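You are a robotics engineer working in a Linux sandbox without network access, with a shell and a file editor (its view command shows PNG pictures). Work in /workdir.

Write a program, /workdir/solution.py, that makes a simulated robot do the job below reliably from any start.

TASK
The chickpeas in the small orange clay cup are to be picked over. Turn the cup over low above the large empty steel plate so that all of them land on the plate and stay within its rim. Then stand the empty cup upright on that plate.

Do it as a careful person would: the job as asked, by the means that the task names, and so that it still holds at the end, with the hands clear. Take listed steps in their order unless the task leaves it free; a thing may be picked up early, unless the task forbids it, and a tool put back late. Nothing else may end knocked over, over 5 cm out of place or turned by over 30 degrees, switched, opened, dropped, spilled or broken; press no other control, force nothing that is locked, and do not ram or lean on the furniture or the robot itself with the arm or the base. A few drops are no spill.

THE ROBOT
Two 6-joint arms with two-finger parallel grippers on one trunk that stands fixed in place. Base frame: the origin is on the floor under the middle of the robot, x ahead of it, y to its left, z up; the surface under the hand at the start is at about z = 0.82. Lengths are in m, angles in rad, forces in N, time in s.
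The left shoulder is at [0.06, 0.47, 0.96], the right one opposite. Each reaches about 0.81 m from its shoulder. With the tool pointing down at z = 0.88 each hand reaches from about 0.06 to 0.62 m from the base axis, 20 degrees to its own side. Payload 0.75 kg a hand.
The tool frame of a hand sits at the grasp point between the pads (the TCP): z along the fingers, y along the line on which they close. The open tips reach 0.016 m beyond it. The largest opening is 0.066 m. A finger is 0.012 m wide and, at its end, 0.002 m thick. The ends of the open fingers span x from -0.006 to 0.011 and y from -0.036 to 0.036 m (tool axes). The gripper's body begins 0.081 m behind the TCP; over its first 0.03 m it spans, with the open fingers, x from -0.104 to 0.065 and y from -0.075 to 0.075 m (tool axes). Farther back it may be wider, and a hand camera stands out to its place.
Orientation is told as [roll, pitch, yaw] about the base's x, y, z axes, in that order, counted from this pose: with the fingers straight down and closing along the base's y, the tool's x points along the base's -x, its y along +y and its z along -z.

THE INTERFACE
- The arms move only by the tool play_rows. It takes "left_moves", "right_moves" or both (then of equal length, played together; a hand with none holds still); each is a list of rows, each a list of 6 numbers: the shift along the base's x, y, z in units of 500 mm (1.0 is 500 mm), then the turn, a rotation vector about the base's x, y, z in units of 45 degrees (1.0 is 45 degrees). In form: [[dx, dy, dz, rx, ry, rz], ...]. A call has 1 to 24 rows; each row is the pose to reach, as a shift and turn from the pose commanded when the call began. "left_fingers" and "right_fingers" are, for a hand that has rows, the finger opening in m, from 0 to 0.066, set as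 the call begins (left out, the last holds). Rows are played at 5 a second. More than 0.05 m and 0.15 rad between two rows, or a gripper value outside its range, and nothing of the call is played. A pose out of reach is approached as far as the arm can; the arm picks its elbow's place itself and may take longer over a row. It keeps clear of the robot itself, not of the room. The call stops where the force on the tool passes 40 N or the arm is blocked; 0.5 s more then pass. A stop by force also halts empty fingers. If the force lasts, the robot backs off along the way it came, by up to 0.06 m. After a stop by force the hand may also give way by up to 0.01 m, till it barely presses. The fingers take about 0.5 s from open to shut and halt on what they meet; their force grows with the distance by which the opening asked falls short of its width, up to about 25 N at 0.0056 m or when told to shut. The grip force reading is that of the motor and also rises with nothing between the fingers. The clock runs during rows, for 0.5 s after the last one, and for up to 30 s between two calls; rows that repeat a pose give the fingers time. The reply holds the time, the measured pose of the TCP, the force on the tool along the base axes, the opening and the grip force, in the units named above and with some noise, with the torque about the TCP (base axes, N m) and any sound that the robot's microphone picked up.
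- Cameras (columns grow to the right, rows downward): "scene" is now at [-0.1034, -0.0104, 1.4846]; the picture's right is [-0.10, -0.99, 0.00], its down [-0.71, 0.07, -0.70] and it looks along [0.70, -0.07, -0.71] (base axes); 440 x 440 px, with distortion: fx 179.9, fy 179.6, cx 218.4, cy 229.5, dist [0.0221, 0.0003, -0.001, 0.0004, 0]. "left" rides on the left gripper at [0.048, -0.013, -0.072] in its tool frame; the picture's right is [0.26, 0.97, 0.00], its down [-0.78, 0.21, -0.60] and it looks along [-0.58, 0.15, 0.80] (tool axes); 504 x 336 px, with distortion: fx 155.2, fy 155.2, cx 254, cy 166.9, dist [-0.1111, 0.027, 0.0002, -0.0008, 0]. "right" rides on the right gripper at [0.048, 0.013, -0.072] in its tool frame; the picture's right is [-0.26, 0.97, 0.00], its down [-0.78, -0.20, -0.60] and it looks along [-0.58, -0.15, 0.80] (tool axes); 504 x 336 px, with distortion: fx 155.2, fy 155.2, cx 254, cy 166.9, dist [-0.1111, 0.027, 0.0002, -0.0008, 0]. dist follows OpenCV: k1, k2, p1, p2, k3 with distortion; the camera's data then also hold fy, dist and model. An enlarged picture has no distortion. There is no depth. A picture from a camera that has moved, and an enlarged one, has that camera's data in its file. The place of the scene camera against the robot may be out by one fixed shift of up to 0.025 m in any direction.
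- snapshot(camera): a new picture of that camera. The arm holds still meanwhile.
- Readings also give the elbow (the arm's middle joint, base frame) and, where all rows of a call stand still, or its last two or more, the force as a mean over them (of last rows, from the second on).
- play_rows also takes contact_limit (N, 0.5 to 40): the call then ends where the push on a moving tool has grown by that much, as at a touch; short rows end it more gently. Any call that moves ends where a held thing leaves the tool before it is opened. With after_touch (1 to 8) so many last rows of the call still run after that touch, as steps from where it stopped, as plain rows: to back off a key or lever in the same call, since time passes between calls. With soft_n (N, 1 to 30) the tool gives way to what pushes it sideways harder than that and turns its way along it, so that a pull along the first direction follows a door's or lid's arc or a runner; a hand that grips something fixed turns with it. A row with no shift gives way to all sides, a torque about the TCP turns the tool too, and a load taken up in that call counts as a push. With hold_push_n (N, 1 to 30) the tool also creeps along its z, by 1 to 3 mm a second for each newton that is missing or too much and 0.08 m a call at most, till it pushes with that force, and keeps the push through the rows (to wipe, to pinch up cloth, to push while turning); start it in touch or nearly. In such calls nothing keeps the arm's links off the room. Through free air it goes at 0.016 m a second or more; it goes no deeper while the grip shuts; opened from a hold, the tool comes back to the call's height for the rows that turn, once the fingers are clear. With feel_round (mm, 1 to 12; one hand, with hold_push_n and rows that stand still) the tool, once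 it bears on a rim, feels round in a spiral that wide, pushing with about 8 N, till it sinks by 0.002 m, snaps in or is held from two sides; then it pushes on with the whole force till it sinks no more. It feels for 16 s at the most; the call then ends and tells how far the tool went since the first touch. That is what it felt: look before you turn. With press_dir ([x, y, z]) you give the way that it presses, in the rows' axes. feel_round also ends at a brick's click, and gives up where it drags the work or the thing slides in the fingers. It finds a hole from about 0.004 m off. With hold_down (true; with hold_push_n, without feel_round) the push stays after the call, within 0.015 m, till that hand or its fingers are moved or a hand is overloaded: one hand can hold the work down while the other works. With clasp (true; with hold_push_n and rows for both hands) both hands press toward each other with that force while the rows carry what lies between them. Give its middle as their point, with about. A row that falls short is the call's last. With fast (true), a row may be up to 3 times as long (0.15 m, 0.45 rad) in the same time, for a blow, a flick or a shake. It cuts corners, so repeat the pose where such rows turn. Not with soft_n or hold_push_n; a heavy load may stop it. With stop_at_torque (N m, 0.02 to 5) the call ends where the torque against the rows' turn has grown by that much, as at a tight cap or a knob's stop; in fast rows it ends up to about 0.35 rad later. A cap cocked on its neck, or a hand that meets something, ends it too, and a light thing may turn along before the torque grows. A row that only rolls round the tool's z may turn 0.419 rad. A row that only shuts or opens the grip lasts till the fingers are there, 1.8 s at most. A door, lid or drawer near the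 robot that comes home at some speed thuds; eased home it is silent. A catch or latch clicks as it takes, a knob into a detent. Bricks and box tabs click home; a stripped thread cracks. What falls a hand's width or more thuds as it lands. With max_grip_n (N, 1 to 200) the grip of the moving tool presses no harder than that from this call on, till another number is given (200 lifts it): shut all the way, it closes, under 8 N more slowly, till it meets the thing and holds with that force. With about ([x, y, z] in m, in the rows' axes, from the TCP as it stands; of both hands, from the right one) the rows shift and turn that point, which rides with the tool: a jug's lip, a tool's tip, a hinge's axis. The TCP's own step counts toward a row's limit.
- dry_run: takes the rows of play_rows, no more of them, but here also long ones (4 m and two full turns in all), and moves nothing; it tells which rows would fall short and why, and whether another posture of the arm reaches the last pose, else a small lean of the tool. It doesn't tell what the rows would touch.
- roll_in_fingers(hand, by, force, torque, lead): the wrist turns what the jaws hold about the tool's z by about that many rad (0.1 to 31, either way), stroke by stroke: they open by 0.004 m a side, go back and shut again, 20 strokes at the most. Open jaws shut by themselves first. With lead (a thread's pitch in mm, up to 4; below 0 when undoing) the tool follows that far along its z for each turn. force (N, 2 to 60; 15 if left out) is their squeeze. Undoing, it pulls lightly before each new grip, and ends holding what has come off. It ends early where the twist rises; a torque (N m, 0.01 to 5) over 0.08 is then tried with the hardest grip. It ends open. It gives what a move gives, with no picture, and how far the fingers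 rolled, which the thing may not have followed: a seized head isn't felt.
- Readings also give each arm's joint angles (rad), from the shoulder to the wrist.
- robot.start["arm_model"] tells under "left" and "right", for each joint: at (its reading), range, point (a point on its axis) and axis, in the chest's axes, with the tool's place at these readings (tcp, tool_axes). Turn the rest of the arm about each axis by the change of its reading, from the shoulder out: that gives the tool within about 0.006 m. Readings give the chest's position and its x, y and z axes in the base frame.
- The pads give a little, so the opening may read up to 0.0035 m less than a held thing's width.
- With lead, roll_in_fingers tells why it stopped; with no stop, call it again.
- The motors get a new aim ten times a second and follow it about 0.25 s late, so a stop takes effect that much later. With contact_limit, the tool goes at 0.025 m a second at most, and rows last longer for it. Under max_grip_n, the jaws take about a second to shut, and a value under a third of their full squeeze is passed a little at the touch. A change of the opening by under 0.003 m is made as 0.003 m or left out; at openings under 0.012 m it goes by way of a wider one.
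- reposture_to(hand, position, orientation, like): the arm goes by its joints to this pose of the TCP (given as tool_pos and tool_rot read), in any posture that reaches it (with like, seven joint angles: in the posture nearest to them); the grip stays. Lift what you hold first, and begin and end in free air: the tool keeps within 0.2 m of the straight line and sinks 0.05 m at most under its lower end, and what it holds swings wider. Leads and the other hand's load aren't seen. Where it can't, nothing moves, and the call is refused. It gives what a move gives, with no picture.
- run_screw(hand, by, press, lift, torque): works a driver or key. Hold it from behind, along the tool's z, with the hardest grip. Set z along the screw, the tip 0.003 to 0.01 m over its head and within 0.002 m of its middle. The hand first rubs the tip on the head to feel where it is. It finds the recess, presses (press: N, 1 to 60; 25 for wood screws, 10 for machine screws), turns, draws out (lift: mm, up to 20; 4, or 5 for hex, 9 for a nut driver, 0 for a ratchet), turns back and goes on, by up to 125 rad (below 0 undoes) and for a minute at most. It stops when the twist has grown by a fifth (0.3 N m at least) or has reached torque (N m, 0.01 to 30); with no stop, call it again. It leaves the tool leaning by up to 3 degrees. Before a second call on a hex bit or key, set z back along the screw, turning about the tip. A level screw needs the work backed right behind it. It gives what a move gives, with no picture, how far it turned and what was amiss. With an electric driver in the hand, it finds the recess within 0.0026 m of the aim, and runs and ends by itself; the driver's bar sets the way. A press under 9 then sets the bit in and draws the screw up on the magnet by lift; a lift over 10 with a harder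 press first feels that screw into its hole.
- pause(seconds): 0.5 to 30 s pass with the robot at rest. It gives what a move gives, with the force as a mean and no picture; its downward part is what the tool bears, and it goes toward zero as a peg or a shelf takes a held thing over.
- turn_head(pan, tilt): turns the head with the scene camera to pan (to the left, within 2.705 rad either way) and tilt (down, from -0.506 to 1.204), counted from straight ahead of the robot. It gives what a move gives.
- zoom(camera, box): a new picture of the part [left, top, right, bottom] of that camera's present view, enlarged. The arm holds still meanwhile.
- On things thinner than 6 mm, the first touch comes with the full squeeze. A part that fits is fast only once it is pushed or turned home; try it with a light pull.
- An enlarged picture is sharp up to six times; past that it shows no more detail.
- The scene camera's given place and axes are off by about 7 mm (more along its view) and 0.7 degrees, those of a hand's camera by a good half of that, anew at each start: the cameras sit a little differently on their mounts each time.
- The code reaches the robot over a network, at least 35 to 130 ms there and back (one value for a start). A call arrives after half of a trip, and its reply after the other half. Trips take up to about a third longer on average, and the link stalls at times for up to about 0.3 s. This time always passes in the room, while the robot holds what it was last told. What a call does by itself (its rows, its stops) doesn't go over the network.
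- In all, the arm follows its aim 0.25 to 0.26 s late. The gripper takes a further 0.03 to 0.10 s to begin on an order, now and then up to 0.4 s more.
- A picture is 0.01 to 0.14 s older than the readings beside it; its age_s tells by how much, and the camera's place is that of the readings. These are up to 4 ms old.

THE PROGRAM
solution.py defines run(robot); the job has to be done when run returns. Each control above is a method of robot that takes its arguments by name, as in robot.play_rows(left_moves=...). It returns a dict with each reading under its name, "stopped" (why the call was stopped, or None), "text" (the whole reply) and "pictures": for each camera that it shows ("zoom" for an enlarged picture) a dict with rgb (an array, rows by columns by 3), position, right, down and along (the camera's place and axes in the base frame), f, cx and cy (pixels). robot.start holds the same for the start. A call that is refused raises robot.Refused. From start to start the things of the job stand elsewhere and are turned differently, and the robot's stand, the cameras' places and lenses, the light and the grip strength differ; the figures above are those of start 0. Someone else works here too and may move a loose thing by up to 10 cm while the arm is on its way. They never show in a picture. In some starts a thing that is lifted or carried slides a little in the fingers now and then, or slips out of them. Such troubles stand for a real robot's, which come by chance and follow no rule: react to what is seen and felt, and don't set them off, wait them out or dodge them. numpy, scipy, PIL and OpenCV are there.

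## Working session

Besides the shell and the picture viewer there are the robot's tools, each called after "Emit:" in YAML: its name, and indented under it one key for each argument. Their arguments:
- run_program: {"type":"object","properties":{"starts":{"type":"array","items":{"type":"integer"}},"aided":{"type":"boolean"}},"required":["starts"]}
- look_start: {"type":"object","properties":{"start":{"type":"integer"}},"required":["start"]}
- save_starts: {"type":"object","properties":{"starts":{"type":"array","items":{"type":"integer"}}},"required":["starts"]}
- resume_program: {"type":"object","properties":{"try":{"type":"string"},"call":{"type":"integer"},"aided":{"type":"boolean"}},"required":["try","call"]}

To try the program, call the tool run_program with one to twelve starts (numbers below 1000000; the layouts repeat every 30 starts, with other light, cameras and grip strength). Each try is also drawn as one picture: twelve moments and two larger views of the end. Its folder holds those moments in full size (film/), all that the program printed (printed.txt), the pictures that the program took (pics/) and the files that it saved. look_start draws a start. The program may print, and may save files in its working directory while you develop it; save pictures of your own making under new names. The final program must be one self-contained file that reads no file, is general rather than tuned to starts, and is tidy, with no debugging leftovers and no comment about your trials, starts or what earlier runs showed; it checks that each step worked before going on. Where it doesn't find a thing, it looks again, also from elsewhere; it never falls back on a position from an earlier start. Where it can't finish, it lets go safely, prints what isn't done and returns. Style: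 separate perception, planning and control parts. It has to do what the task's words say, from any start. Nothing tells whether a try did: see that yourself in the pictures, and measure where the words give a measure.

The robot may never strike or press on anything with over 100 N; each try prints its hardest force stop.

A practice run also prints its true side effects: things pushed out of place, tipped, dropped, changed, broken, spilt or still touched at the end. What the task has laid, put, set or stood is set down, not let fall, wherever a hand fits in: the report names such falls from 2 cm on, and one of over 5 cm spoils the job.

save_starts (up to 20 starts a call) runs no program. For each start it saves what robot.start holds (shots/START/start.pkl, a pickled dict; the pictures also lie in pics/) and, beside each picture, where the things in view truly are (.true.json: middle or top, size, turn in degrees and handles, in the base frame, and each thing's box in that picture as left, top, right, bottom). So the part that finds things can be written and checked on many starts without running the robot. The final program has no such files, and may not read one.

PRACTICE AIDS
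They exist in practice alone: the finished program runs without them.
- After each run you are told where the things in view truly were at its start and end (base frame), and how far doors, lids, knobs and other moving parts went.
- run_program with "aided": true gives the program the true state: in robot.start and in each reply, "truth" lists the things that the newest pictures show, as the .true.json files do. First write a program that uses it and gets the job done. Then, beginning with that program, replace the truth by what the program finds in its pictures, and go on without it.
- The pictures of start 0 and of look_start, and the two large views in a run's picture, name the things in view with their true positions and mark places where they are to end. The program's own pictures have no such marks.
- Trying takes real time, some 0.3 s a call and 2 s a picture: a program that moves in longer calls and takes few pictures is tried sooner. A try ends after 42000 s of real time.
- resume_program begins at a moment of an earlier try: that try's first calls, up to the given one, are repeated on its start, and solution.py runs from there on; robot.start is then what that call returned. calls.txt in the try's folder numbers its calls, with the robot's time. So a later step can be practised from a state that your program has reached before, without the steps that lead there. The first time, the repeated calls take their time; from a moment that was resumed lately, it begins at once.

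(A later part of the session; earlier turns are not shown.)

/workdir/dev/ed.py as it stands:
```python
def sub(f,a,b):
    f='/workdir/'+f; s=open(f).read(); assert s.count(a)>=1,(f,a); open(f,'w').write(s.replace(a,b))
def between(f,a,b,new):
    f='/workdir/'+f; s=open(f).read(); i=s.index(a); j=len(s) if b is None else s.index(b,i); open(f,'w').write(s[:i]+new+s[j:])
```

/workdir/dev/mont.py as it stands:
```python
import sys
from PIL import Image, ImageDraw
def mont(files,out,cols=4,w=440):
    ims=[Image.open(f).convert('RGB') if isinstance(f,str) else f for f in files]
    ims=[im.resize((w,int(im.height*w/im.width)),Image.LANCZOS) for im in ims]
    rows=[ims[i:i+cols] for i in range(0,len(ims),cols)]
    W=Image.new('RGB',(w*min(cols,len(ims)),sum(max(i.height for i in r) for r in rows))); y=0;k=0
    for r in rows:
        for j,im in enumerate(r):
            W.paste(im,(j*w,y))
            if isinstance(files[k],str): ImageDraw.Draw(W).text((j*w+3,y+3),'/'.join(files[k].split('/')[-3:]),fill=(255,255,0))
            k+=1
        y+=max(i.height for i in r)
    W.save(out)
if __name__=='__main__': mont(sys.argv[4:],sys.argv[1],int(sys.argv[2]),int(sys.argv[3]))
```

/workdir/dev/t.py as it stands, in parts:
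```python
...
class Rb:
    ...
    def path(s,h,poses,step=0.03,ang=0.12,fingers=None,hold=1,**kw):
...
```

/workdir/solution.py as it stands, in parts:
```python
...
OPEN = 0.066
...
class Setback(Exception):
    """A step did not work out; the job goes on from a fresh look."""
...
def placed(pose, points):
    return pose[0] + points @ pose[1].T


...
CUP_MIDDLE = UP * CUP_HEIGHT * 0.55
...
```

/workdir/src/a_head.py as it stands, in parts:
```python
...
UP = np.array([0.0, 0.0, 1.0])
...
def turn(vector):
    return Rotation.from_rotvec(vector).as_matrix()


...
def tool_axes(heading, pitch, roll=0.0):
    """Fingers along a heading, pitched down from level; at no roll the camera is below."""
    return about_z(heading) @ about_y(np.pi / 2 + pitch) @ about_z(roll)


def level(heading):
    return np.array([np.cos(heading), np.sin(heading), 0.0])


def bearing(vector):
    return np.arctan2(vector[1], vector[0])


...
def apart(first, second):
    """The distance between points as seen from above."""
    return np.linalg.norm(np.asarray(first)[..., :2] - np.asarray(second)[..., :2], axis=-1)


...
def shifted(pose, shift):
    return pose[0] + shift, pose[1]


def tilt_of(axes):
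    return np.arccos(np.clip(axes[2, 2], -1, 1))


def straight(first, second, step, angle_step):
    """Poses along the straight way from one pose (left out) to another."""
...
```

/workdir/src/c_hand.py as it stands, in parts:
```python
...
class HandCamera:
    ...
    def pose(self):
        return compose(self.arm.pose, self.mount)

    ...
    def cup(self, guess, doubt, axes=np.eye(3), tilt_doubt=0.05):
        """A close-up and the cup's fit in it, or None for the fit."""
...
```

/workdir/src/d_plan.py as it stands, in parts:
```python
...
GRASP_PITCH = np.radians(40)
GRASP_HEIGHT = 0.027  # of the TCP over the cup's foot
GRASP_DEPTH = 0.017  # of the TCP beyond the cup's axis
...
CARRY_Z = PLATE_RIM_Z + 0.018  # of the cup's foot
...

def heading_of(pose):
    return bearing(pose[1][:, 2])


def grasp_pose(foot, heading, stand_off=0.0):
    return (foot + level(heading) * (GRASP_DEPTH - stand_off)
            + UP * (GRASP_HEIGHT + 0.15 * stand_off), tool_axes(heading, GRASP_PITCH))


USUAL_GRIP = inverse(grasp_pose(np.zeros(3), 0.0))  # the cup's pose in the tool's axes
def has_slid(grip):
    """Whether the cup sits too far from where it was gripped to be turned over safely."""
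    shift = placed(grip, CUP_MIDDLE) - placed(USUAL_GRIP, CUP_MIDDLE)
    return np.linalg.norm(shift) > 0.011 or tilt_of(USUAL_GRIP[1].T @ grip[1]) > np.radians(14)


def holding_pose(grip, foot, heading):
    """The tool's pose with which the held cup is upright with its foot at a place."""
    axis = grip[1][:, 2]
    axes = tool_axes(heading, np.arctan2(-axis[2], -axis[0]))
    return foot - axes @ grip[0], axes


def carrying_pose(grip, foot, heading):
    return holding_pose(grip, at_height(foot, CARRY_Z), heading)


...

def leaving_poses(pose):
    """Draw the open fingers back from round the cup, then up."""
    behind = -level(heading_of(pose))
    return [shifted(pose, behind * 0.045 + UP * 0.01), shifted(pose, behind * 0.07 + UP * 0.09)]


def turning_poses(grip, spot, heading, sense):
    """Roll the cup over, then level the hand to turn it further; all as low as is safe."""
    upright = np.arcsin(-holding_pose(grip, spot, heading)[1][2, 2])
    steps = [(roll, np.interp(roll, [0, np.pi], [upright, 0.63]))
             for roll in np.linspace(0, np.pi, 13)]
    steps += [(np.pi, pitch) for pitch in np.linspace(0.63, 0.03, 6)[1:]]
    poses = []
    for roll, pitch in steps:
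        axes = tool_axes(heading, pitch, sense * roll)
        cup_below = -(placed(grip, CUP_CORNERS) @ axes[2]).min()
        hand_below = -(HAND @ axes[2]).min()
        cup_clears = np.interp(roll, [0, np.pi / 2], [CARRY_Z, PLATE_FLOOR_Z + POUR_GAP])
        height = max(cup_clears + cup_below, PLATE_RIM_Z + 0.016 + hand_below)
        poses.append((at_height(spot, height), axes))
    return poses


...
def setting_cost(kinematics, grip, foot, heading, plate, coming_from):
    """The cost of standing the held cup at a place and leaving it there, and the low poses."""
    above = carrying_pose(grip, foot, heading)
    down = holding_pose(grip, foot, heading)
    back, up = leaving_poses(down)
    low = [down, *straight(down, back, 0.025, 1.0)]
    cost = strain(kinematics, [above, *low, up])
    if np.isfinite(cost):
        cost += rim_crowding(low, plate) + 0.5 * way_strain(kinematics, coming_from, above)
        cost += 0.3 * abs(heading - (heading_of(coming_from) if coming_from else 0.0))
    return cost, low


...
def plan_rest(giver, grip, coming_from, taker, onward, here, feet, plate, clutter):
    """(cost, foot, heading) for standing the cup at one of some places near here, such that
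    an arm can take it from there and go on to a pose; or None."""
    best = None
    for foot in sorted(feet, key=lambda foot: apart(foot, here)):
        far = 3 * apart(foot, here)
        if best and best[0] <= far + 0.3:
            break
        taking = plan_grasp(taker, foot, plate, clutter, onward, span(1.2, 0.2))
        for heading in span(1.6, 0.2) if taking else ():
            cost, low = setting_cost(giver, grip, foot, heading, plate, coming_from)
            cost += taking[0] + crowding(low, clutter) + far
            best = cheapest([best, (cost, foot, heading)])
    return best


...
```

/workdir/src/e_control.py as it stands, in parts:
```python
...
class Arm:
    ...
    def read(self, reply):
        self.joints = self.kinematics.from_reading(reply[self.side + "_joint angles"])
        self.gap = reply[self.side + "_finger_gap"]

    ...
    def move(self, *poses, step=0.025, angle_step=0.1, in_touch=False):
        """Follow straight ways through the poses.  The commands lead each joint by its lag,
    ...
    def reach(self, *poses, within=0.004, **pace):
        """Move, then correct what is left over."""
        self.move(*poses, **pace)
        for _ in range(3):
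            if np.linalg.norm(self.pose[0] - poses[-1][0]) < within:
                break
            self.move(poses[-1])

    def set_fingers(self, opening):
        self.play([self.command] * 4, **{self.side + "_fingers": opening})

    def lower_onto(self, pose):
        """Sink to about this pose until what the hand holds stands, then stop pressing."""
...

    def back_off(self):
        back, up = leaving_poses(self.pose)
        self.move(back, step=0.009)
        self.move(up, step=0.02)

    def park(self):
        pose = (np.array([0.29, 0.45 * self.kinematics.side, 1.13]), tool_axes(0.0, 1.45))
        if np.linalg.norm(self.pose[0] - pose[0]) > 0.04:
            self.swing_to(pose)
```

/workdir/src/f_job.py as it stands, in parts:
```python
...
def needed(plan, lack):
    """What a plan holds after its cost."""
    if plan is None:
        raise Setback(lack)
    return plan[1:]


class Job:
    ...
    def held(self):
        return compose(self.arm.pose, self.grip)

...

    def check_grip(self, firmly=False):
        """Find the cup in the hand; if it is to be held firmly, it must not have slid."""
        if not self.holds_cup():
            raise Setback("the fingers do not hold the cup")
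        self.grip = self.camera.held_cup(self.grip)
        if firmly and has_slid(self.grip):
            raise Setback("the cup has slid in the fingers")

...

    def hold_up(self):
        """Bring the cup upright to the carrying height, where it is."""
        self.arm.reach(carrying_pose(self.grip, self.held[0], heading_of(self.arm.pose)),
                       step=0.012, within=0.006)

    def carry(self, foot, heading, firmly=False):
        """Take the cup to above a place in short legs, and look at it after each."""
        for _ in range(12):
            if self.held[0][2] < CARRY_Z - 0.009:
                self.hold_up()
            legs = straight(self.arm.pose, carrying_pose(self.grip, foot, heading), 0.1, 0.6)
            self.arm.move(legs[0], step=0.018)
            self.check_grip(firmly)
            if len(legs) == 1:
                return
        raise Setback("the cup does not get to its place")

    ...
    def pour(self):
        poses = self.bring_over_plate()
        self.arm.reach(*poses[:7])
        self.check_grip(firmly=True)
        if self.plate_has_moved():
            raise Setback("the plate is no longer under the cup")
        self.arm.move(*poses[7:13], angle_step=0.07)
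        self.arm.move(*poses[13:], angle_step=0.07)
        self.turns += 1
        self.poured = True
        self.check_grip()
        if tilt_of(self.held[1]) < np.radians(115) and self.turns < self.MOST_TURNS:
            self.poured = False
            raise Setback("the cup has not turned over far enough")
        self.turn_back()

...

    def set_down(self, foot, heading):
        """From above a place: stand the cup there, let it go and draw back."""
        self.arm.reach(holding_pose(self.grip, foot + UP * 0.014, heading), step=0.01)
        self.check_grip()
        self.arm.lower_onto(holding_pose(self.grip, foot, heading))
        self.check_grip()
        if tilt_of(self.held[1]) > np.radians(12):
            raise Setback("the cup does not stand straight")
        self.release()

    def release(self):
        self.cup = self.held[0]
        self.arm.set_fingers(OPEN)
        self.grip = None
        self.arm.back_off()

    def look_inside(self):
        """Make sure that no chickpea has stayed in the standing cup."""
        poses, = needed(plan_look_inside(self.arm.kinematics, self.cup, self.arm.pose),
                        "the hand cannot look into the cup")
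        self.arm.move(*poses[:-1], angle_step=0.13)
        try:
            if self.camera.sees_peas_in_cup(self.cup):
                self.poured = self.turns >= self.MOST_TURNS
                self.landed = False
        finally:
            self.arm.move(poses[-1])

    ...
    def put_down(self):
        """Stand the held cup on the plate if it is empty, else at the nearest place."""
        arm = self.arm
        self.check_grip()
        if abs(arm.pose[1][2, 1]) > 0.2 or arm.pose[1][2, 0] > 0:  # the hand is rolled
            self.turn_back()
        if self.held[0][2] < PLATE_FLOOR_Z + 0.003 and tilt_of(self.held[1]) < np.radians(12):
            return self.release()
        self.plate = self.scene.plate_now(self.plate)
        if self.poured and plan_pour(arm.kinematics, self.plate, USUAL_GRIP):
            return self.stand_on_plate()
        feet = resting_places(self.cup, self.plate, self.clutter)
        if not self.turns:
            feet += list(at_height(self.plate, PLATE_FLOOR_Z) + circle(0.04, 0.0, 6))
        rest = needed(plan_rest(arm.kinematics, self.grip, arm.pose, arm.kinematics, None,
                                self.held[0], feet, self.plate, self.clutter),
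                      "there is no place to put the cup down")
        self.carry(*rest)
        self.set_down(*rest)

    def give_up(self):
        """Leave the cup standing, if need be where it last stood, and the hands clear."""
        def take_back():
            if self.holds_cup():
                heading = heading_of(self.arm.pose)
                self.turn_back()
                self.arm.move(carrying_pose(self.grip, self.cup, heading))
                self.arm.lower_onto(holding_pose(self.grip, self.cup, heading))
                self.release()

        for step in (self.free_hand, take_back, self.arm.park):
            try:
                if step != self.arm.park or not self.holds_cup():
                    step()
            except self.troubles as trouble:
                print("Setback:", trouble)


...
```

```bash
cd /workdir && cat dev/exp_slip.py; grep -h "HELD\|SETBACK\|==" runs/020_start43/trace.txt | cut -c1-170; cat runs/022_start43/trace.txt | cut -c1-200 | head -40; sed -n 1,45p runs/020_start43/calls.txt | cut -c1-150
```

```text
import numpy as np
def cup(r):
    for t in r.get('truth') or []:
        if 'cup' in str(t.get('name')): return {k:v for k,v in t.items() if k not in('name','box','size')}
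def show(robot,r,tag=''):
    s=robot.snapshot(camera='left')
    print(tag,r['t'],r['left_tool_pos'],r['left_finger_gap'],r['left_grasp_force'],(r['stopped'] or '')[:60],cup(s))
def run(robot):
    rows=np.array([[ 0.0042, -0.0046,  0.0733, -0.0351, -0.0112,  0.0049],
       [ 0.005 , -0.0031,  0.095 , -0.0296, -0.006 ,  0.0054],
       [ 0.0058, -0.0016,  0.1166, -0.024 , -0.0008,  0.006 ],
       [ 0.0065, -0.0001,  0.1383, -0.0185,  0.0045,  0.0066],
       [ 0.0065, -0.0001,  0.1383, -0.0185,  0.0045,  0.0066]])
    PRE
    show(robot,r,'shut')
    r=robot.play_rows(left_moves=rows.tolist()); show(robot,r,'lift')
    for i in range(2):
        r=robot.play_rows(left_moves=[[0,k*0.015/0.5*(1 if i%2==0 else -1),0,0,0,0] for k in range(1,6)]); show(robot,r)
[0] == do t=0.0
[0] == free_hand t=0.0
[0] == survey t=0.0
[9] == attempt t=4.4
[9] == look_at_plate t=4.4
[14] == pick_up t=10.9
[30]   HELD t=27.9 mid(f,l,up) [-1.8  0.2 -0.4] pitch 40.8 side 0.4 gap 0.0545 sup [0.99, 0.99, 0.85, 0.6, 0.64, 0.99] tilt 1 1.1s
[30] == hold_up t=27.9
[32]   HELD t=30.7 mid(f,l,up) [ -0.8   0.6 -40.2] pitch 51.4 side 0.6 gap 0.0568 sup [None, 0.97, None, 0.99, None, 0.97] tilt 11 1.7s
[32] SETBACK the cup has slid in the fingers
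[32] == free_hand t=30.7
[32] == put_down t=30.7
[33]   HELD t=30.7 mid(f,l,up) [ -0.9   0.6 -40. ] pitch 51.1 side 0.5 gap 0.0568 sup [0.97, 0.97, 0.96, None, None, 0.96] tilt 11 1.3s
[33] == release t=30.7
[36] == survey t=39.1
[44] == attempt t=42.1
[44] == look_at_plate t=42.1
[49] == pick_up t=49.0
[65]   HELD t=66.4 mid(f,l,up) [-1.4 -0.1  0.7] pitch 40.0 side 0.2 gap 0.0512 sup [0.97, 0.97, 0.97, 0.61, None, 0.97] tilt 1 1.1s
[65] == hold_up t=66.4
[67]   HELD t=69.6 mid(f,l,up) [  0.9  -1.3 -36.5] pitch 91.2 side 9.9 gap 0.0531 sup [None, None, None, 0.83, 0.81, None] tilt 52 1.2s
[67] SETBACK the cup has slid in the fingers
[67] == free_hand t=69.6
[67] == put_down t=69.6
[68]   HELD t=69.6 mid(f,l,up) [  0.8  -1.7 -36.4] pitch 91.2 side 11.7 gap 0.0531 sup [0.88, 0.88, 0.89, 0.83, 0.86, 0.89] tilt 52 1.2s
[70] == carry t=69.6
[70] == hold_up t=69.6
[73]   HELD t=77.8 mid(f,l,up) [  1.1  -2.1 -35.5] pitch 93.0 side 14.0 gap 0.0531 sup [1.0, 1.0, 1.0, 1.0, 1.0, 1.0] tilt 15 0.8s
[75]   HELD t=80.4 mid(f,l,up) [  1.9  -2.2 -35.4] pitch 95.8 side 14.8 gap 0.0531 sup [0.96, 0.96, 0.96, 0.94, 0.96, 0.96] tilt 15 0.9s
[77]   HELD t=83.2 mid(f,l,up) [  0.7  -2.2 -38.6] pitch 88.6 side 13.7 gap 0.0525 sup [0.9, 0.9, 0.92, 0.92, 0.92, 0.9] tilt 15 1.0s
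[77] == set_down t=83.2
[80]   HELD t=86.6 mid(f,l,up) [  0.6  -2.1 -38.7] pitch 88.1 side 13.3 gap 0.0525 sup [0.92, 0.92, 0.92, 0.92, 0.93, 0.92] tilt 14 0.9s
[83]   HELD t=90.5 mid(f,l,up) [ -0.3  -2.3 -40.9] pitch 82.6 side 13.0 gap 0.0525 sup [0.96, 0.96, 0.96, 0.93, 0.94, 0.96] tilt 14 1.2s
[83] SETBACK the cup does not stand straight
[83] == free_hand t=90.5
[83] == put_down t=90.5
[84]   HELD t=90.5 mid(f,l,up) [ -0.2  -2.1 -40.9] pitch 82.8 side 12.8 gap 0.0525 sup [0.94, 0.94, 0.96, 0.92, 0.93, None] tilt 14 1.1s
[86] == carry t=90.5
[86] == hold_up t=90.5
[89]   HELD t=97.1 mid(f,l,up) [ -0.9  -2.4 -40.6] pitch 81.9 side 13.3 gap 0.0525 sup [0.96, 0.96, 0.96, 0.97, 0.97, 0.96] tilt 13 1.1s
[91]   HELD t=100.0 mid(f,l,up) [ -1.4  -2.2 -40.6] pitch 81.0 side 12.8 gap 0.0525 sup [0.96, 0.96, 0.96, 0.97, 0.99, 0.75] tilt 13 1.0s
[91] == set_down t=100.0
[94]   HELD t=103.7 mid(f,l,up) [ -3.8  -1.  -44.1] pitch 74.5 side 9.2 gap 0.0512 sup [0.89, 0.89, 0.89, 0.9, 0.9, 0.89] tilt 11 0.9s
[98]   HELD t=108.3 mid(f,l,up) [ -4.9  -0.4 -45.9] pitch 71.0 side 7.4 gap 0.0512 sup [0.89, 0.89, 0.89, 0.9, 0.9, 0.9] tilt 8 1.0s
[98] == release t=108.3
[101] == survey t=114.7
[120] SETBACK the large plate and an upright cup are not both to be seen
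[120] == free_hand t=128.2
[120] == survey t=128.2
[138] SETBACK the large plate and an upright cup are not both to be seen
[138] == free_hand t=141.9
[138] == survey t=141.9
[156] SETBACK the large plate and an upright cup are not both to be seen
[156] == free_hand t=155.8
[156] == survey t=155.8
[174] SETBACK the large plate and an upright cup are not both to be seen
[174] == free_hand t=169.8
[174] == survey t=169.8
[192] SETBACK the large plate and an upright cup are not both to be seen
[192] == free_hand t=183.4
[192] == survey t=183.4
[210] SETBACK the large plate and an upright cup are not both to be seen
[210] == free_hand t=197.1
[210] == survey t=197.1
[228] SETBACK the large plate and an upright cup are not both to be seen
[228] == give_up t=211.0
[228] == free_hand t=211.0
1 1.4 s reposture_to
2 3.3 s reposture_to
3 4.4 s turn_head
4 4.5 s snapshot
5 4.5 s zoom
6 5.5 s zoom
7 6.4 s zoom
8 6.6 s zoom
9 6.6 s zoom
10 10.9 s play_rows
11 10.9 s snapshot
12 11.3 s zoom
13 11.7 s zoom
14 12.0 s zoom
15 14.6 s play_rows
16 14.6 s snapshot
17 15.1 s zoom
18 17.8 s play_rows
19 17.9 s snapshot
20 18.4 s zoom
21 20.6 s play_rows
22 20.6 s zoom
23 22.7 s play_rows
24 22.7 s zoom
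25 24.4 s play_rows
26 24.5 s zoom
27 26.0 s play_rows
28 26.1 s zoom
29 27.9 s play_rows
30 28.0 s snapshot
31 30.7 s play_rows
32 30.7 s snapshot
33 32.5 s snapshot
34 35.4 s play_rows
35 37.3 s play_rows
36 39.1 s play_rows
37 41.0 s reposture_to
38 42.1 s turn_head
39 42.1 s snapshot
40 42.2 s zoom
41 43.1 s zoom
42 44.1 s zoom
43 44.3 s zoom
44 44.3 s zoom
45 49.0 s play_rowscat: runs/022_start43/trace.txt: No such file or directory
```

```bash
cd /workdir && cat runs/021_start43/printed.txt | cut -c1-260; echo; cat runs/022_start43/printed.txt | cut -c1-260; tail -25 runs/022_start43/solution.py; cat dev/exp_lift.py | head -60
```

```text
['stopped', 'text', 'taken', 'truth', 'pictures'] 28.8 0.0545 28.2 [0.4836, -0.1979, 0.8775]
0 None None (None, {'centre': [0.471, -0.217, 0.883], 'size': [0.068, 0.068, 0.07], 'yaw': 144.0, 'tilt': 3, 'foot_top_z': [0.846, 0.92]})
1 None None (None, {'centre': [0.471, -0.218, 0.883], 'size': [0.068, 0.068, 0.07], 'yaw': 144.0, 'tilt': 3, 'foot_top_z': [0.846, 0.92]})
10 None None (None, {'centre': [0.471, -0.217, 0.883], 'size': [0.068, 0.068, 0.07], 'yaw': 144.0, 'tilt': 3, 'foot_top_z': [0.846, 0.92]})
16 None None (None, {'centre': [0.471, -0.217, 0.883], 'size': [0.068, 0.068, 0.07], 'yaw': 144.0, 'tilt': 2, 'foot_top_z': [0.846, 0.92]})
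18 None None (None, {'centre': [0.471, -0.217, 0.883], 'size': [0.068, 0.068, 0.07], 'yaw': 144.0, 'tilt': 2, 'foot_top_z': [0.846, 0.921]})
21 None None (None, {'centre': [0.471, -0.217, 0.884], 'size': [0.068, 0.068, 0.07], 'yaw': 144.0, 'tilt': 2, 'foot_top_z': [0.846, 0.921]})
23 None None (None, {'centre': [0.471, -0.217, 0.884], 'size': [0.068, 0.068, 0.07], 'yaw': 144.0, 'tilt': 2, 'foot_top_z': [0.847, 0.921]})
28 None None (None, {'centre': [0.472, -0.217, 0.884], 'size': [0.068, 0.068, 0.07], 'yaw': 144.0, 'tilt': 2, 'foot_top_z': [0.847, 0.921]})

29.0 0.0568 1.5 [0.4837, -0.197, 0.8924]
0 ([0.473, -0.216, 0.868], 4)
30.9 0.0561 27.7 [0.484, -0.1973, 0.8931]
import numpy as np
def cup(r):
    for t in r.get('truth') or []:
        if 'cup' in str(t.get('name')): return t['centre'],t['tilt']
def run(robot):
    r=robot.play_rows(right_moves=[[0,0,0.098,0,0,0],[0,0,0.128,0,0,0]])
    print(r['t'],r['right_finger_gap'],r['right_grasp_force'],r['right_tool_pos'])
    last=None
    for i in range(14):
        c=cup(robot.snapshot(camera='right'))
        if c!=last: print(i,c)
        last=c
    r=robot.pause(seconds=0.5); print(r['t'],r['right_finger_gap'],r['right_grasp_force'],r['right_tool_pos'])

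# ---- experiment: repeated lifts
def _attempt(self):
    arm=self.arm=min(self.arms,key=lambda a: (plan_grasp(a.kinematics,self.cup,self.plate,self.clutter,grasp_pose(at_height(self.cup,CARRY_Z),0.0)) or [9])[0])
    self.look_at_plate()
    self.pick_up(grasp_pose(at_height(self.cup,CARRY_Z),0.0))
    home=self.cup.copy(); heading=arm.heading; cam=self.camera
    for cycle in range(10):
        for d in ([-0.05,0,0],[0,0,0]):
            arm.move(holding_pose(self.grip,at_height(home,CARRY_Z)+d,heading),step=0.018); self.check_grip()
        arm.reach(holding_pose(self.grip, home + UP * 0.012, heading), step=0.01)
        arm.lower_onto(holding_pose(self.grip, home, heading))
        self.cup = compose(arm.pose, self.grip)[0]
        arm.set_fingers(OPEN); self.grip=None
        for _ in range(3):
            self.cup=cam.standing_cup(self.cup,0.012)
            if np.linalg.norm(arm.pose[0]-grasp_pose(self.cup,heading)[0])<0.003: break
            arm.move(grasp_pose(self.cup,heading),step=0.007)
        say('== cycle',cycle)
        self.grip = compose(inverse(arm.pose), (self.cup, np.eye(3)))
        arm.set_fingers(0.0); self.check_grip()
        arm.reach(holding_pose(self.grip, at_height(self.cup, CARRY_Z), heading), step=0.012, within=0.006)
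        self.check_grip()
    return True
Job.attempt=_attempt; Job.ATTEMPTS=1
```

```bash
cd /workdir && for d in runs/019_* runs/020_*; do echo $d $(grep -h "HELD" $d/trace.txt | awk '{for(i=1;i<=NF;i++) if($i=="gap") printf "%s ", $(i+1)*1000}'); done; python dev/lk.py 020 3 520 43:30,32,65,67,73,98
```

```text
runs/019_start30 52.6 52.6 52.6 52.8 52.8 52.8 52.6 52.6 52.6 52.6 52.6 52.6 52.6 52.6 52.1 52
runs/019_start37 55.5 55.5 55.5 54.7 54.7 52.1 51.7 53.6 53.6 53.6 53.2 53.2 53.2 53.6 53.2 52.8 52.4 52.4 52.4 51.3 51.7 51.3 51.3 50.9 50.9 50.9 50.9 50.9 50.9 50.5 50.2
runs/019_start49 55 55 55 55 55 55 55 55 55 55 55 55 54.8 54.8 54.8
runs/020_start31 53.5 53.5 56 56 56 56 56 55.1 55.3 54.7 54.7 54.7 54.7 54.7 54.7 54.7 53.6 51.8 51.7 51.7 51.7 51.7 51.7
runs/020_start32 55.6 55.6 55.6 55.6 55.6 55.6 55.6 55.6 55.6 55.6 55.6 55.5 55.5 55.5 55.5
runs/020_start33 52.8 52.8 52.8 52.8 52.8 51.8 55.1 55.1 55.1 55.1 54.1 53.1 51.8 51.8 51.8 51.8 51.8 51.2 51.2 51.2 51.2 51.2
runs/020_start34 51.4 51.4 51.4 51.4 51.4 50.2 50.2 48.6 48.6 48.6 48.6 48.6 48.6 48.6 48.6
runs/020_start35 53 53 53 53 52.9 52.9 52.8 52.8 52.7 52.7 52.7 52.7 52.7 52.7 52.7 51.6
runs/020_start36 55.1 55.1 55.1 55.1 55.4 55.1 55.1 55.1 55.1 55.1 55.1 55.1 55.1 55.1 55.1
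runs/020_start38 55.6 55.6 55.6 55.6 55.6 55.6 55.6 55.6 55.6 55.6 55.6 55.6 55.6 55.6 55.6 55.6 55.6
runs/020_start39 54.7 53.5 53.5 53.5 53.5 53.5 53.5 53.5 53.5 53.5 53.3 53.3 53.1 53.1 53.1 53.1 53.1 53.1 52.9 52.9 52.9 52.9
runs/020_start40 50 50 50 50 50 50 55.1 55.1 55.1 55.1 55.1 55.1 55.1 55.1 55.1 55.1 55.1 55.1 55.1 55.1 55.1 55.1
runs/020_start41 52.5 52.5 52.5 52.5 52.5 52.5 55.8 55.8 55.8 55.8 55.8 55.8 55.8 55.8 55.8 55.8 55.8 55.8 55.8 55.8
runs/020_start42 52.1 52.1 52.1 52.1 52.1 51.8 51.8 51.8 51.8 51.8 51.8 51.8 51.8 51.5 51.5 51.5
runs/020_start43 54.5 56.8 56.8 51.2 53.1 53.1 53.1 53.1 52.5 52.5 52.5 52.5 52.5 52.5 51.2 51.2
```

View /workdir/pics/a.png

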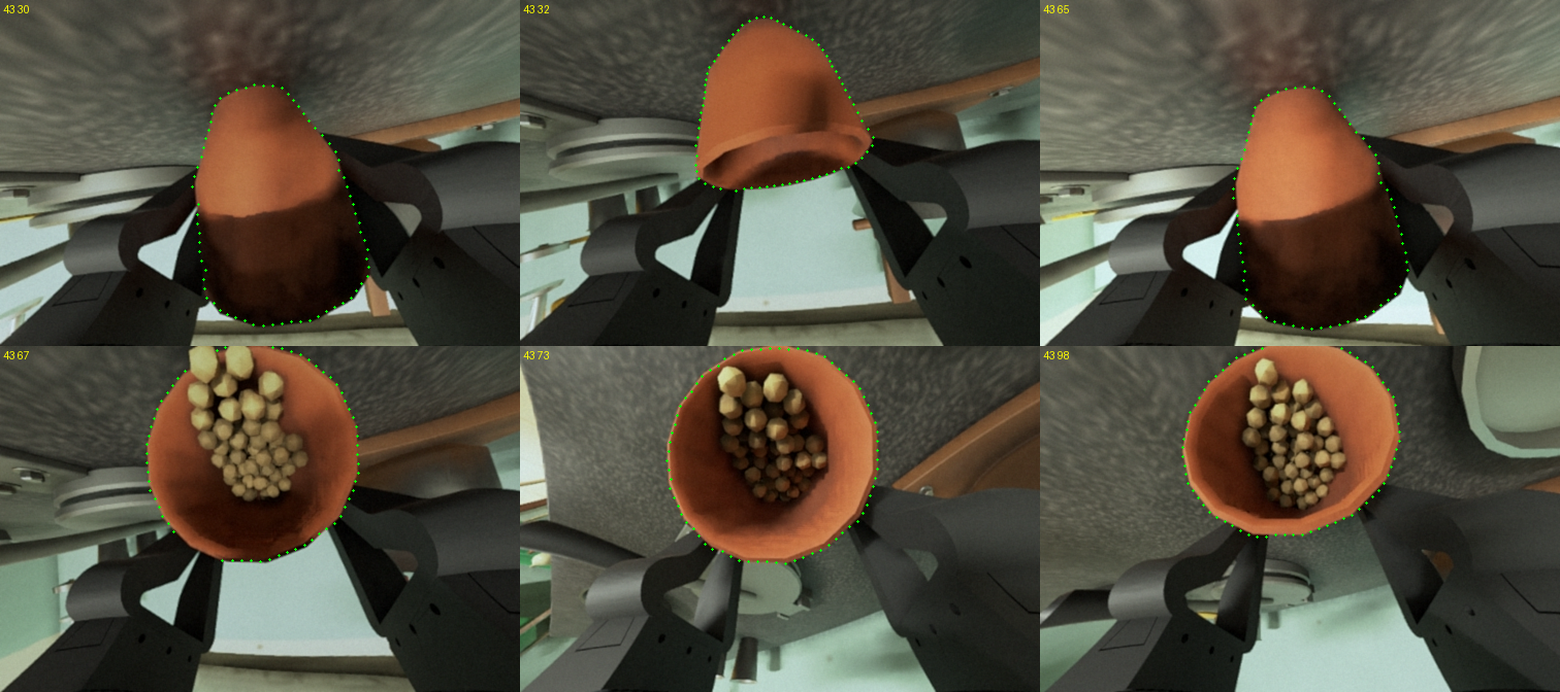

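```bash
cd /workdir && cat > /tmp/e.py <<'EOF'
import sys; sys.path.insert(0,'dev')
from ed import *
between('src/d_plan.py','def heading_of(pose):','def grasp_pose','''def is_rolled(pose):
    """Whether the hand has left the attitude in which it carries the cup."""
    return abs(pose[1][2, 1]) > 0.35 or pose[1][2, 0] > 0.6


def heading_of(pose):
    return bearing(pose[1][:, 2] if is_rolled(pose) else np.cross(pose[1][:, 1], UP))


''')
between('src/d_plan.py','def holding_pose','def carrying_pose','''def holding_pitch(grip):
    axis = grip[1][:, 2]
    return np.arctan2(-axis[2], -axis[0])


def holding_pose(grip, foot, heading):
    """The tool's pose with which the held cup is upright with its foot at a place."""
    sideways = np.arcsin(grip[1][1, 2])
    axes = turn(level(heading) * sideways) @ tool_axes(heading, holding_pitch(grip))
    return foot - axes @ grip[0], axes


''')
between('src/d_plan.py','def leaving_poses','def turning_poses','''def leaving_poses(foot, heading):
    """Bring the open fingers to the cup's narrow part, draw them back, then up."""
    low, behind = grasp_pose(foot, heading), -level(heading)
    return [low, shifted(low, behind * 0.045 + UP * 0.01), shifted(low, behind * 0.07 + UP * 0.09)]


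''')
sub('src/d_plan.py','''    upright = np.arcsin(-holding_pose(grip, spot, heading)[1][2, 2])
    steps = [(roll, np.interp(roll, [0, np.pi], [upright, 0.63]))
''','''    steps = [(roll, np.interp(roll, [0, np.pi], [holding_pitch(grip), 0.63]))
''')
sub('src/d_plan.py','''    down = holding_pose(grip, foot, heading)
    back, up = leaving_poses(down)
    low = [down, *straight(down, back, 0.025, 1.0)]
''','''    *away, up = leaving_poses(foot, heading)
    low = [holding_pose(grip, foot, heading), away[0], *straight(*away, 0.025, 1.0)]
''')
sub('src/d_plan.py','far = 3 * apart(foot, here)','far = (20 if has_slid(grip) else 3) * apart(foot, here)')
between('src/e_control.py','    def back_off','    def park','''    def back_off(self, foot):
        """Draw the open fingers away from round a cup that stands at a place."""
        low, back, up = leaving_poses(foot, heading_of(self.pose))
        if np.linalg.norm(self.pose[0] - low[0]) > 0.008:
            self.reach(low, step=0.007)
        self.move(back, step=0.009)
        self.move(up, step=0.02)

''')
EOF
python /tmp/e.py; grep -n "back_off\|leaving_poses" src/*.py; python - <<'EOF'
import numpy as np
from scipy.spatial.transform import Rotation as R
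# sign check of sideways correction
import sys; sys.path.insert(0,'/workdir')
src=''.join(open(f'/workdir/src/{n}').read() for n in ['a_head.py','b_view.py','c_hand.py','d_plan.py'])
import types; m=types.ModuleType('s'); sys.modules['s']=m; exec(src,m.__dict__)
g=(m.USUAL_GRIP[0],m.USUAL_GRIP[1]@m.turn([0.2,-0.9,0]))
p=m.holding_pose(g,np.zeros(3),0.5); print(np.degrees(m.tilt_of(p[1]@g[1])),m.heading_of(p),m.is_rolled(p))
EOF
```

```text
src/d_plan.py:72:def leaving_poses(foot, heading):
src/d_plan.py:206:    *away, up = leaving_poses(foot, heading)
src/e_control.py:108:    def back_off(self, foot):
src/e_control.py:110:        low, back, up = leaving_poses(foot, heading_of(self.pose))
src/f_job.py:231:        self.arm.back_off()
src/f_job.py:257:            arm.back_off()
0.0 0.49999999999999994 False
```

```bash
cd /workdir && cat > /tmp/e.py <<'EOF'
import sys; sys.path.insert(0,'dev')
from ed import *
between('src/d_plan.py','def leaving_poses','def turning_poses','''def leaving_poses(pose):
    """Draw the open fingers back from round the cup, then up."""
    behind = -level(heading_of(pose))
    return [shifted(pose, behind * 0.045 + UP * 0.01), shifted(pose, behind * 0.07 + UP * 0.09)]


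''')
sub('src/d_plan.py','''    *away, up = leaving_poses(foot, heading)
    low = [holding_pose(grip, foot, heading), away[0], *straight(*away, 0.025, 1.0)]
''','''    usual = grasp_pose(foot, heading)
    back, up = leaving_poses(usual)
    low = [holding_pose(grip, foot, heading), usual, *straight(usual, back, 0.025, 1.0)]
''')
between('src/e_control.py','    def back_off','    def park','''    def back_off(self):
        back, up = leaving_poses(self.pose)
        self.move(back, step=0.009)
        self.move(up, step=0.02)

''')
between('src/f_job.py','    def hold_up','    def carry','''    def hold_up(self):
        """Bring the cup upright to the carrying height, where it is."""
        middle, heading = placed(self.held, CUP_MIDDLE), heading_of(self.arm.pose)
        self.arm.reach(carrying_pose(self.grip, middle, heading), step=0.012, within=0.006)

''')
sub('src/f_job.py','''            if self.held[0][2] < CARRY_Z - 0.009:
''','''            if self.held[0][2] < CARRY_Z - 0.009 or self.leans_over(12):
''')
sub('src/f_job.py','''    def check_grip(self''','''    def leans_over(self, degrees):
        return tilt_of(self.held[1]) > np.radians(degrees)

    def check_grip(self''')
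sub('src/f_job.py','if tilt_of(self.held[1]) < np.radians(115) and self.turns','if not self.leans_over(115) and self.turns')
between('src/f_job.py','    def set_down','    def look_inside','''    def set_down(self, foot, heading):
        """From above a place: stand the cup there, let it go and draw back."""
        for _ in range(3):
            self.arm.reach(holding_pose(self.grip, foot + UP * 0.014, heading), step=0.01)
            self.check_grip()
            if not self.leans_over(5):
                break
        self.arm.lower_onto(holding_pose(self.grip, foot, heading))
        self.check_grip()
        if self.leans_over(12):
            raise Setback("the cup does not stand straight")
        self.release()

    def release(self):
        """Let go; the open fingers pass the cup only where it is narrow."""
        self.cup, grip = self.held[0], self.grip
        self.arm.set_fingers(OPEN)
        self.grip = None
        if has_slid(grip):
            self.arm.reach(grasp_pose(self.cup, heading_of(self.arm.pose)), step=0.007)
        self.arm.back_off()

''')
sub('src/f_job.py','''        if abs(arm.pose[1][2, 1]) > 0.2 or arm.pose[1][2, 0] > 0:  # the hand is rolled
''','''        if is_rolled(arm.pose):
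''')
sub('src/f_job.py','and tilt_of(self.held[1]) < np.radians(12):','and not self.leans_over(12):')
between('src/f_job.py','''        rest = needed(plan_rest(arm.kinematics, self.grip, arm.pose, arm.kinematics, None,''','    def give_up','''        here = placed(self.held, CUP_MIDDLE)
        foot, heading = needed(plan_rest(arm.kinematics, self.grip, arm.pose, arm.kinematics, None,
                                         here, feet, self.plate, self.clutter),
                               "there is no place to put the cup down")
        if apart(foot, here) > 0.025:
            self.carry(foot, heading)
        self.set_down(foot, heading)

''')
EOF
python /tmp/e.py; cat > dev/var.sh <<'EOF'
#!/bin/sh
# var.sh pitch height depth
cd /workdir; dev/build.sh dev
sed -i "s/^GRASP_PITCH = .*/GRASP_PITCH = np.radians($1)/; s/^GRASP_HEIGHT = .*/GRASP_HEIGHT = $2/; s/^GRASP_DEPTH = .*/GRASP_DEPTH = $3/" solution.py
EOF
chmod +x dev/var.sh; dev/var.sh 40 0.035 0.017; grep -n "^GRASP_" solution.py
cat > dev/slips.py <<'EOF'
import sys,glob,re
for run in sys.argv[1:]:
    for f in sorted(glob.glob(f'/workdir/runs/{run}_start*/trace.txt')):
        L=open(f).read().split('\n'); print(f.split('/')[-2],L[-2],open(f.replace('trace','printed')).read().strip().split('\n')[-1][:60]); last=None
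        for i,l in enumerate(L):
            if 'HELD' in l: prev,last=last,l
            if 'SETBACK' in l or '!!' in l:
                print('   ',l[:110])
                if 'slid' in l:
                    for x in (prev,last): print('       ',re.sub(r'sup \[.*\]','',x or '')[:130])
EOF
```

```text
707:GRASP_PITCH = np.radians(40)
708:GRASP_HEIGHT = 0.035
709:GRASP_DEPTH = 0.017
```

Emit:
run_program:
  starts: [43,31,37,12,18,19]

```text
start 43: the program ran to its end; ended at 119 s after 95 calls; force stops 0; side effects: none; picture: runs/024_start43/film.png
truly, at the start (base frame, m): clay cup middle [0.474, -0.218, 0.855], turned 143.0 degrees; thali plate middle [0.413, 0.023, 0.833], turned -3.0 degrees; puri press lid middle [0.551, -0.39, 0.857], turned to -0.0 degrees (shut 0.0, open 105.0); hand mill crank middle [0.64, 0.216, 0.898], turned to -0.0 degrees (shut 0.0, open 360.0)
truly, at the end (base frame, m): clay cup middle [0.473, 0.008, 0.859], turned 165.0 degrees; thali plate middle [0.413, 0.023, 0.833], turned -3.0 degrees; dough ball middle [0.45, -0.64, 0.839]; puri press lid middle [0.551, -0.39, 0.857], turned to -0.0 degrees (shut 0.0, open 105.0); thali plate middle [0.45, -0.67, 0.833], turned 180.0 degrees; dough ball middle [0.45, -0.7, 0.839]
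truly, parts that move: puri press lid turns from 0 (shut) to 105 (open) degrees: -0 at the start, -0 to -0 on the way, -0 at the end; hand mill crank turns from 0 (shut) to 360 (open) degrees: -0 at the start, -0 to -0 on the way, -0 at the end; churn paddle turns from 0 (shut) to 360 (open) degrees: -0 at the start, -0 to -0 on the way, -0 at the end; churn crank turns from 0 (shut) to 360 (open) degrees: -0 at the start, -0 to -0 on the way, -0 at the end; churn head slides from 0 (shut) to 140 (open) mm: -0 at the start, -0 to -0 on the way, -0 at the end; utensil drawer slides from 0 (shut) to 336 (open) mm: 0 at the start, 0 to 0 on the way, 0 at the end; masala drawer slides from 0 (shut) to 336 (open) mm: 0 at the start, 0 to 0 on the way, 0 at the end
Done.

start 31: the program ran to its end; ended at 127 s after 93 calls; force stops 0; side effects: none; picture: runs/024_start31/film.png
truly, at the start (base frame, m): clay cup middle [0.446, -0.247, 0.855], turned 70.0 degrees; thali plate middle [0.439, 0.072, 0.833], turned 84.0 degrees; puri press lid middle [0.551, -0.34, 0.857], turned to -0.0 degrees (shut 0.0, open 105.0)
truly, at the end (base frame, m): clay cup middle [0.478, 0.029, 0.859], turned 135.0 degrees; thali plate middle [0.439, 0.072, 0.833], turned 84.0 degrees; dough ball middle [0.45, -0.59, 0.839]; thali plate middle [0.45, -0.62, 0.833], turned -180.0 degrees; dough ball middle [0.45, -0.65, 0.839]; puri press lid middle [0.551, -0.34, 0.857], turned to -0.0 degrees (shut 0.0, open 105.0)
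truly, parts that move: puri press lid turns from 0 (shut) to 105 (open) degrees: -0 at the start, -0 to -0 on the way, -0 at the end; churn crank turns from 0 (shut) to 360 (open) degrees: -0 at the start, -0 to -0 on the way, -0 at the end; churn paddle turns from 0 (shut) to 360 (open) degrees: -0 at the start, -0 to -0 on the way, -0 at the end; churn head slides from 0 (shut) to 140 (open) mm: -0 at the start, -0 to -0 on the way, -0 at the end; utensil drawer slides from 0 (shut) to 336 (open) mm: 0 at the start, 0 to 0 on the way, 0 at the end; hand mill crank turns from 0 (shut) to 360 (open) degrees: -0 at the start, -0 to -0 on the way, -0 at the end; masala drawer slides from 0 (shut) to 336 (open) mm: 0 at the start, 0 to 0 on the way, 0 at the end
Done.

start 37: the program ran to its end; ended at 183 s after 144 calls; force stops 0; side effects: none; picture: runs/024_start37/film.png
truly, at the start (base frame, m): clay cup middle [0.413, -0.181, 0.855], turned -95.0 degrees; thali plate middle [0.408, 0.293, 0.833], turned 2.0 degrees; hand mill crank middle [0.64, 0.316, 0.898], turned to -0.0 degrees (shut 0.0, open 360.0); puri press lid middle [0.551, -0.29, 0.857], turned to -0.0 degrees (shut 0.0, open 105.0)
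truly, at the end (base frame, m): clay cup middle [0.458, 0.322, 0.859], turned -45.0 degrees; thali plate middle [0.408, 0.293, 0.833], turned 2.0 degrees; dough ball middle [0.45, -0.54, 0.839]; thali plate middle [0.45, -0.57, 0.833], turned 180.0 degrees; dough ball middle [0.45, -0.6, 0.839]; puri press lid middle [0.551, -0.29, 0.857], turned to -0.0 degrees (shut 0.0, open 105.0); hand mill crank middle [0.64, 0.316, 0.898], turned to -0.0 degrees (shut 0.0, open 360.0)
truly, parts that move: hand mill crank turns from 0 (shut) to 360 (open) degrees: -0 at the start, -0 to -0 on the way, -0 at the end; puri press lid turns from 0 (shut) to 105 (open) degrees: -0 at the start, -0 to -0 on the way, -0 at the end; utensil drawer slides from 0 (shut) to 336 (open) mm: 0 at the start, 0 to 0 on the way, 0 at the end; churn paddle turns from 0 (shut) to 360 (open) degrees: -0 at the start, -0 to -0 on the way, -0 at the end; churn crank turns from 0 (shut) to 360 (open) degrees: -0 at the start, -0 to -0 on the way, -0 at the end; churn head slides from 0 (shut) to 140 (open) mm: -0 at the start, -0 to -0 on the way, -0 at the end; masala drawer slides from 0 (shut) to 336 (open) mm: 0 at the start, 0 to 0 on the way, 0 at the end
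Done.

start 12: the program ran to its end; ended at 49 s after 63 calls; force stops 0; side effects: clay cup is still touched; picture: runs/024_start12/film.png
truly, at the start (base frame, m): clay cup middle [0.466, -0.072, 0.855], turned -42.0 degrees; thali plate middle [0.484, 0.164, 0.833], turned 178.0 degrees; hand mill crank middle [0.69, 0.316, 0.898], turned to -0.0 degrees (shut 0.0, open 360.0); puri press lid middle [0.601, -0.29, 0.857], turned to -0.0 degrees (shut 0.0, open 105.0)
truly, at the end (base frame, m): clay cup middle [0.472, -0.076, 0.875], turned -51.0 degrees; thali plate middle [0.484, 0.164, 0.833], turned 178.0 degrees; puri press lid middle [0.601, -0.29, 0.857], turned to -0.0 degrees (shut 0.0, open 105.0); utensil drawer middle [0.543, -0.15, 0.679], slid to 0.0 (shut 0.0, open 0.336); churn pot middle [0.75, 0.05, 0.906], turned 180.0 degrees; churn paddle middle [0.75, 0.05, 0.889], turned to -0.0 degrees (shut 0.0, open 360.0); churn crank middle [0.78, -0.004, 1.022], turned to -0.0 degrees (shut 0.0, open 360.0); dough ball middle [0.5, -0.54, 0.839]; churn head middle [0.802, 0.05, 1.066], slid to -0.0 (shut 0.0, open 0.14); thali plate middle [0.5, -0.57, 0.833], turned 180.0 degrees; dough ball middle [0.5, -0.6, 0.839]; hand mill crank middle [0.69, 0.316, 0.898], turned to -0.0 degrees (shut 0.0, open 360.0)
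truly, parts that move: hand mill crank turns from 0 (shut) to 360 (open) degrees: -0 at the start, -0 to -0 on the way, -0 at the end; puri press lid turns from 0 (shut) to 105 (open) degrees: -0 at the start, -0 to -0 on the way, -0 at the end; churn paddle turns from 0 (shut) to 360 (open) degrees: -0 at the start, -0 to -0 on the way, -0 at the end; churn head slides from 0 (shut) to 140 (open) mm: -0 at the start, -0 to -0 on the way, -0 at the end; masala drawer slides from 0 (shut) to 336 (open) mm: 0 at the start, 0 to 0 on the way, 0 at the end; churn crank turns from 0 (shut) to 360 (open) degrees: -0 at the start, -0 to -0 on the way, -0 at the end; utensil drawer slides from 0 (shut) to 336 (open) mm: 0 at the start, 0 to 0 on the way, 0 at the end
Setback: the cup has slid in the fingers
Setback: a pose is out of the left arm's reach
Setback: a pose is out of the left arm's reach
Setback: a pose is out of the left arm's reach
Setback: a pose is out of the left arm's reach
Setback: a pose is out of the left arm's reach
Setback: a pose is out of the left arm's reach
Setback: a pose is out of the left arm's reach
Setback: a pose is out of the left arm's reach
Setback: a pose is out of the left arm's reach
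Setback: a pose is out of the left arm's reach
Setback: a pose is out of the left arm's reach
Not done: pouring all the chickpeas onto the plate, standing the empty cup on the plate.

start 18: the program ran to its end; ended at 163 s after 137 calls; force stops 0; side effects: none; picture: runs/024_start18/film.png
truly, at the start (base frame, m): clay cup middle [0.487, -0.163, 0.855], turned 65.0 degrees; thali plate middle [0.491, 0.123, 0.833], turned 172.0 degrees; puri press lid middle [0.601, -0.29, 0.857], turned to -0.0 degrees (shut 0.0, open 105.0)
truly, at the end (base frame, m): clay cup middle [0.55, 0.146, 0.859], turned 110.0 degrees; thali plate middle [0.491, 0.123, 0.833], turned 172.0 degrees; dough ball middle [0.5, -0.54, 0.839]; thali plate middle [0.5, -0.57, 0.833], turned 180.0 degrees; dough ball middle [0.5, -0.6, 0.839]; puri press lid middle [0.601, -0.29, 0.857], turned to -0.0 degrees (shut 0.0, open 105.0)
truly, parts that move: puri press lid turns from 0 (shut) to 105 (open) degrees: -0 at the start, -0 to -0 on the way, -0 at the end; utensil drawer slides from 0 (shut) to 336 (open) mm: 0 at the start, 0 to 0 on the way, 0 at the end; churn crank turns from 0 (shut) to 360 (open) degrees: -0 at the start, -0 to -0 on the way, -0 at the end; churn paddle turns from 0 (shut) to 360 (open) degrees: -0 at the start, -0 to -0 on the way, -0 at the end; churn head slides from 0 (shut) to 140 (open) mm: -0 at the start, -0 to -0 on the way, -0 at the end; hand mill crank turns from 0 (shut) to 360 (open) degrees: -0 at the start, -0 to -0 on the way, -0 at the end; masala drawer slides from 0 (shut) to 336 (open) mm: 0 at the start, 0 to 0 on the way, 0 at the end
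Setback: the cup has slid in the fingers
Done.

start 19: the program ran to its end; ended at 219 s after 183 calls; force stops 0; side effects: none; picture: runs/024_start19/film.png
truly, at the start (base frame, m): clay cup middle [0.431, -0.129, 0.855], turned -6.0 degrees; thali plate middle [0.427, 0.16, 0.833], turned -17.0 degrees; puri press lid middle [0.551, -0.29, 0.857], turned to -0.0 degrees (shut 0.0, open 105.0)
truly, at the end (base frame, m): clay cup middle [0.486, 0.179, 0.859], turned -3.0 degrees; thali plate middle [0.427, 0.16, 0.833], turned -17.0 degrees; dough ball middle [0.45, -0.54, 0.839]; thali plate middle [0.45, -0.57, 0.833], turned 180.0 degrees; dough ball middle [0.45, -0.6, 0.839]; puri press lid middle [0.551, -0.29, 0.857], turned to -0.0 degrees (shut 0.0, open 105.0); hand mill crank middle [0.64, 0.316, 0.898], turned to -0.0 degrees (shut 0.0, open 360.0)
truly, parts that move: puri press lid turns from 0 (shut) to 105 (open) degrees: -0 at the start, -0 to -0 on the way, -0 at the end; hand mill crank turns from 0 (shut) to 360 (open) degrees: -0 at the start, -0 to -0 on the way, -0 at the end; churn crank turns from 0 (shut) to 360 (open) degrees: -0 at the start, -0 to -0 on the way, -0 at the end; churn paddle turns from 0 (shut) to 360 (open) degrees: -0 at the start, -0 to -0 on the way, -0 at the end; utensil drawer slides from 0 (shut) to 336 (open) mm: 0 at the start, 0 to 0 on the way, 0 at the end; churn head slides from 0 (shut) to 140 (open) mm: -0 at the start, -0 to -0 on the way, -0 at the end; masala drawer slides from 0 (shut) to 336 (open) mm: 0 at the start, 0 to 0 on the way, 0 at the end
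Setback: the cup has slid in the fingers
Done.
```

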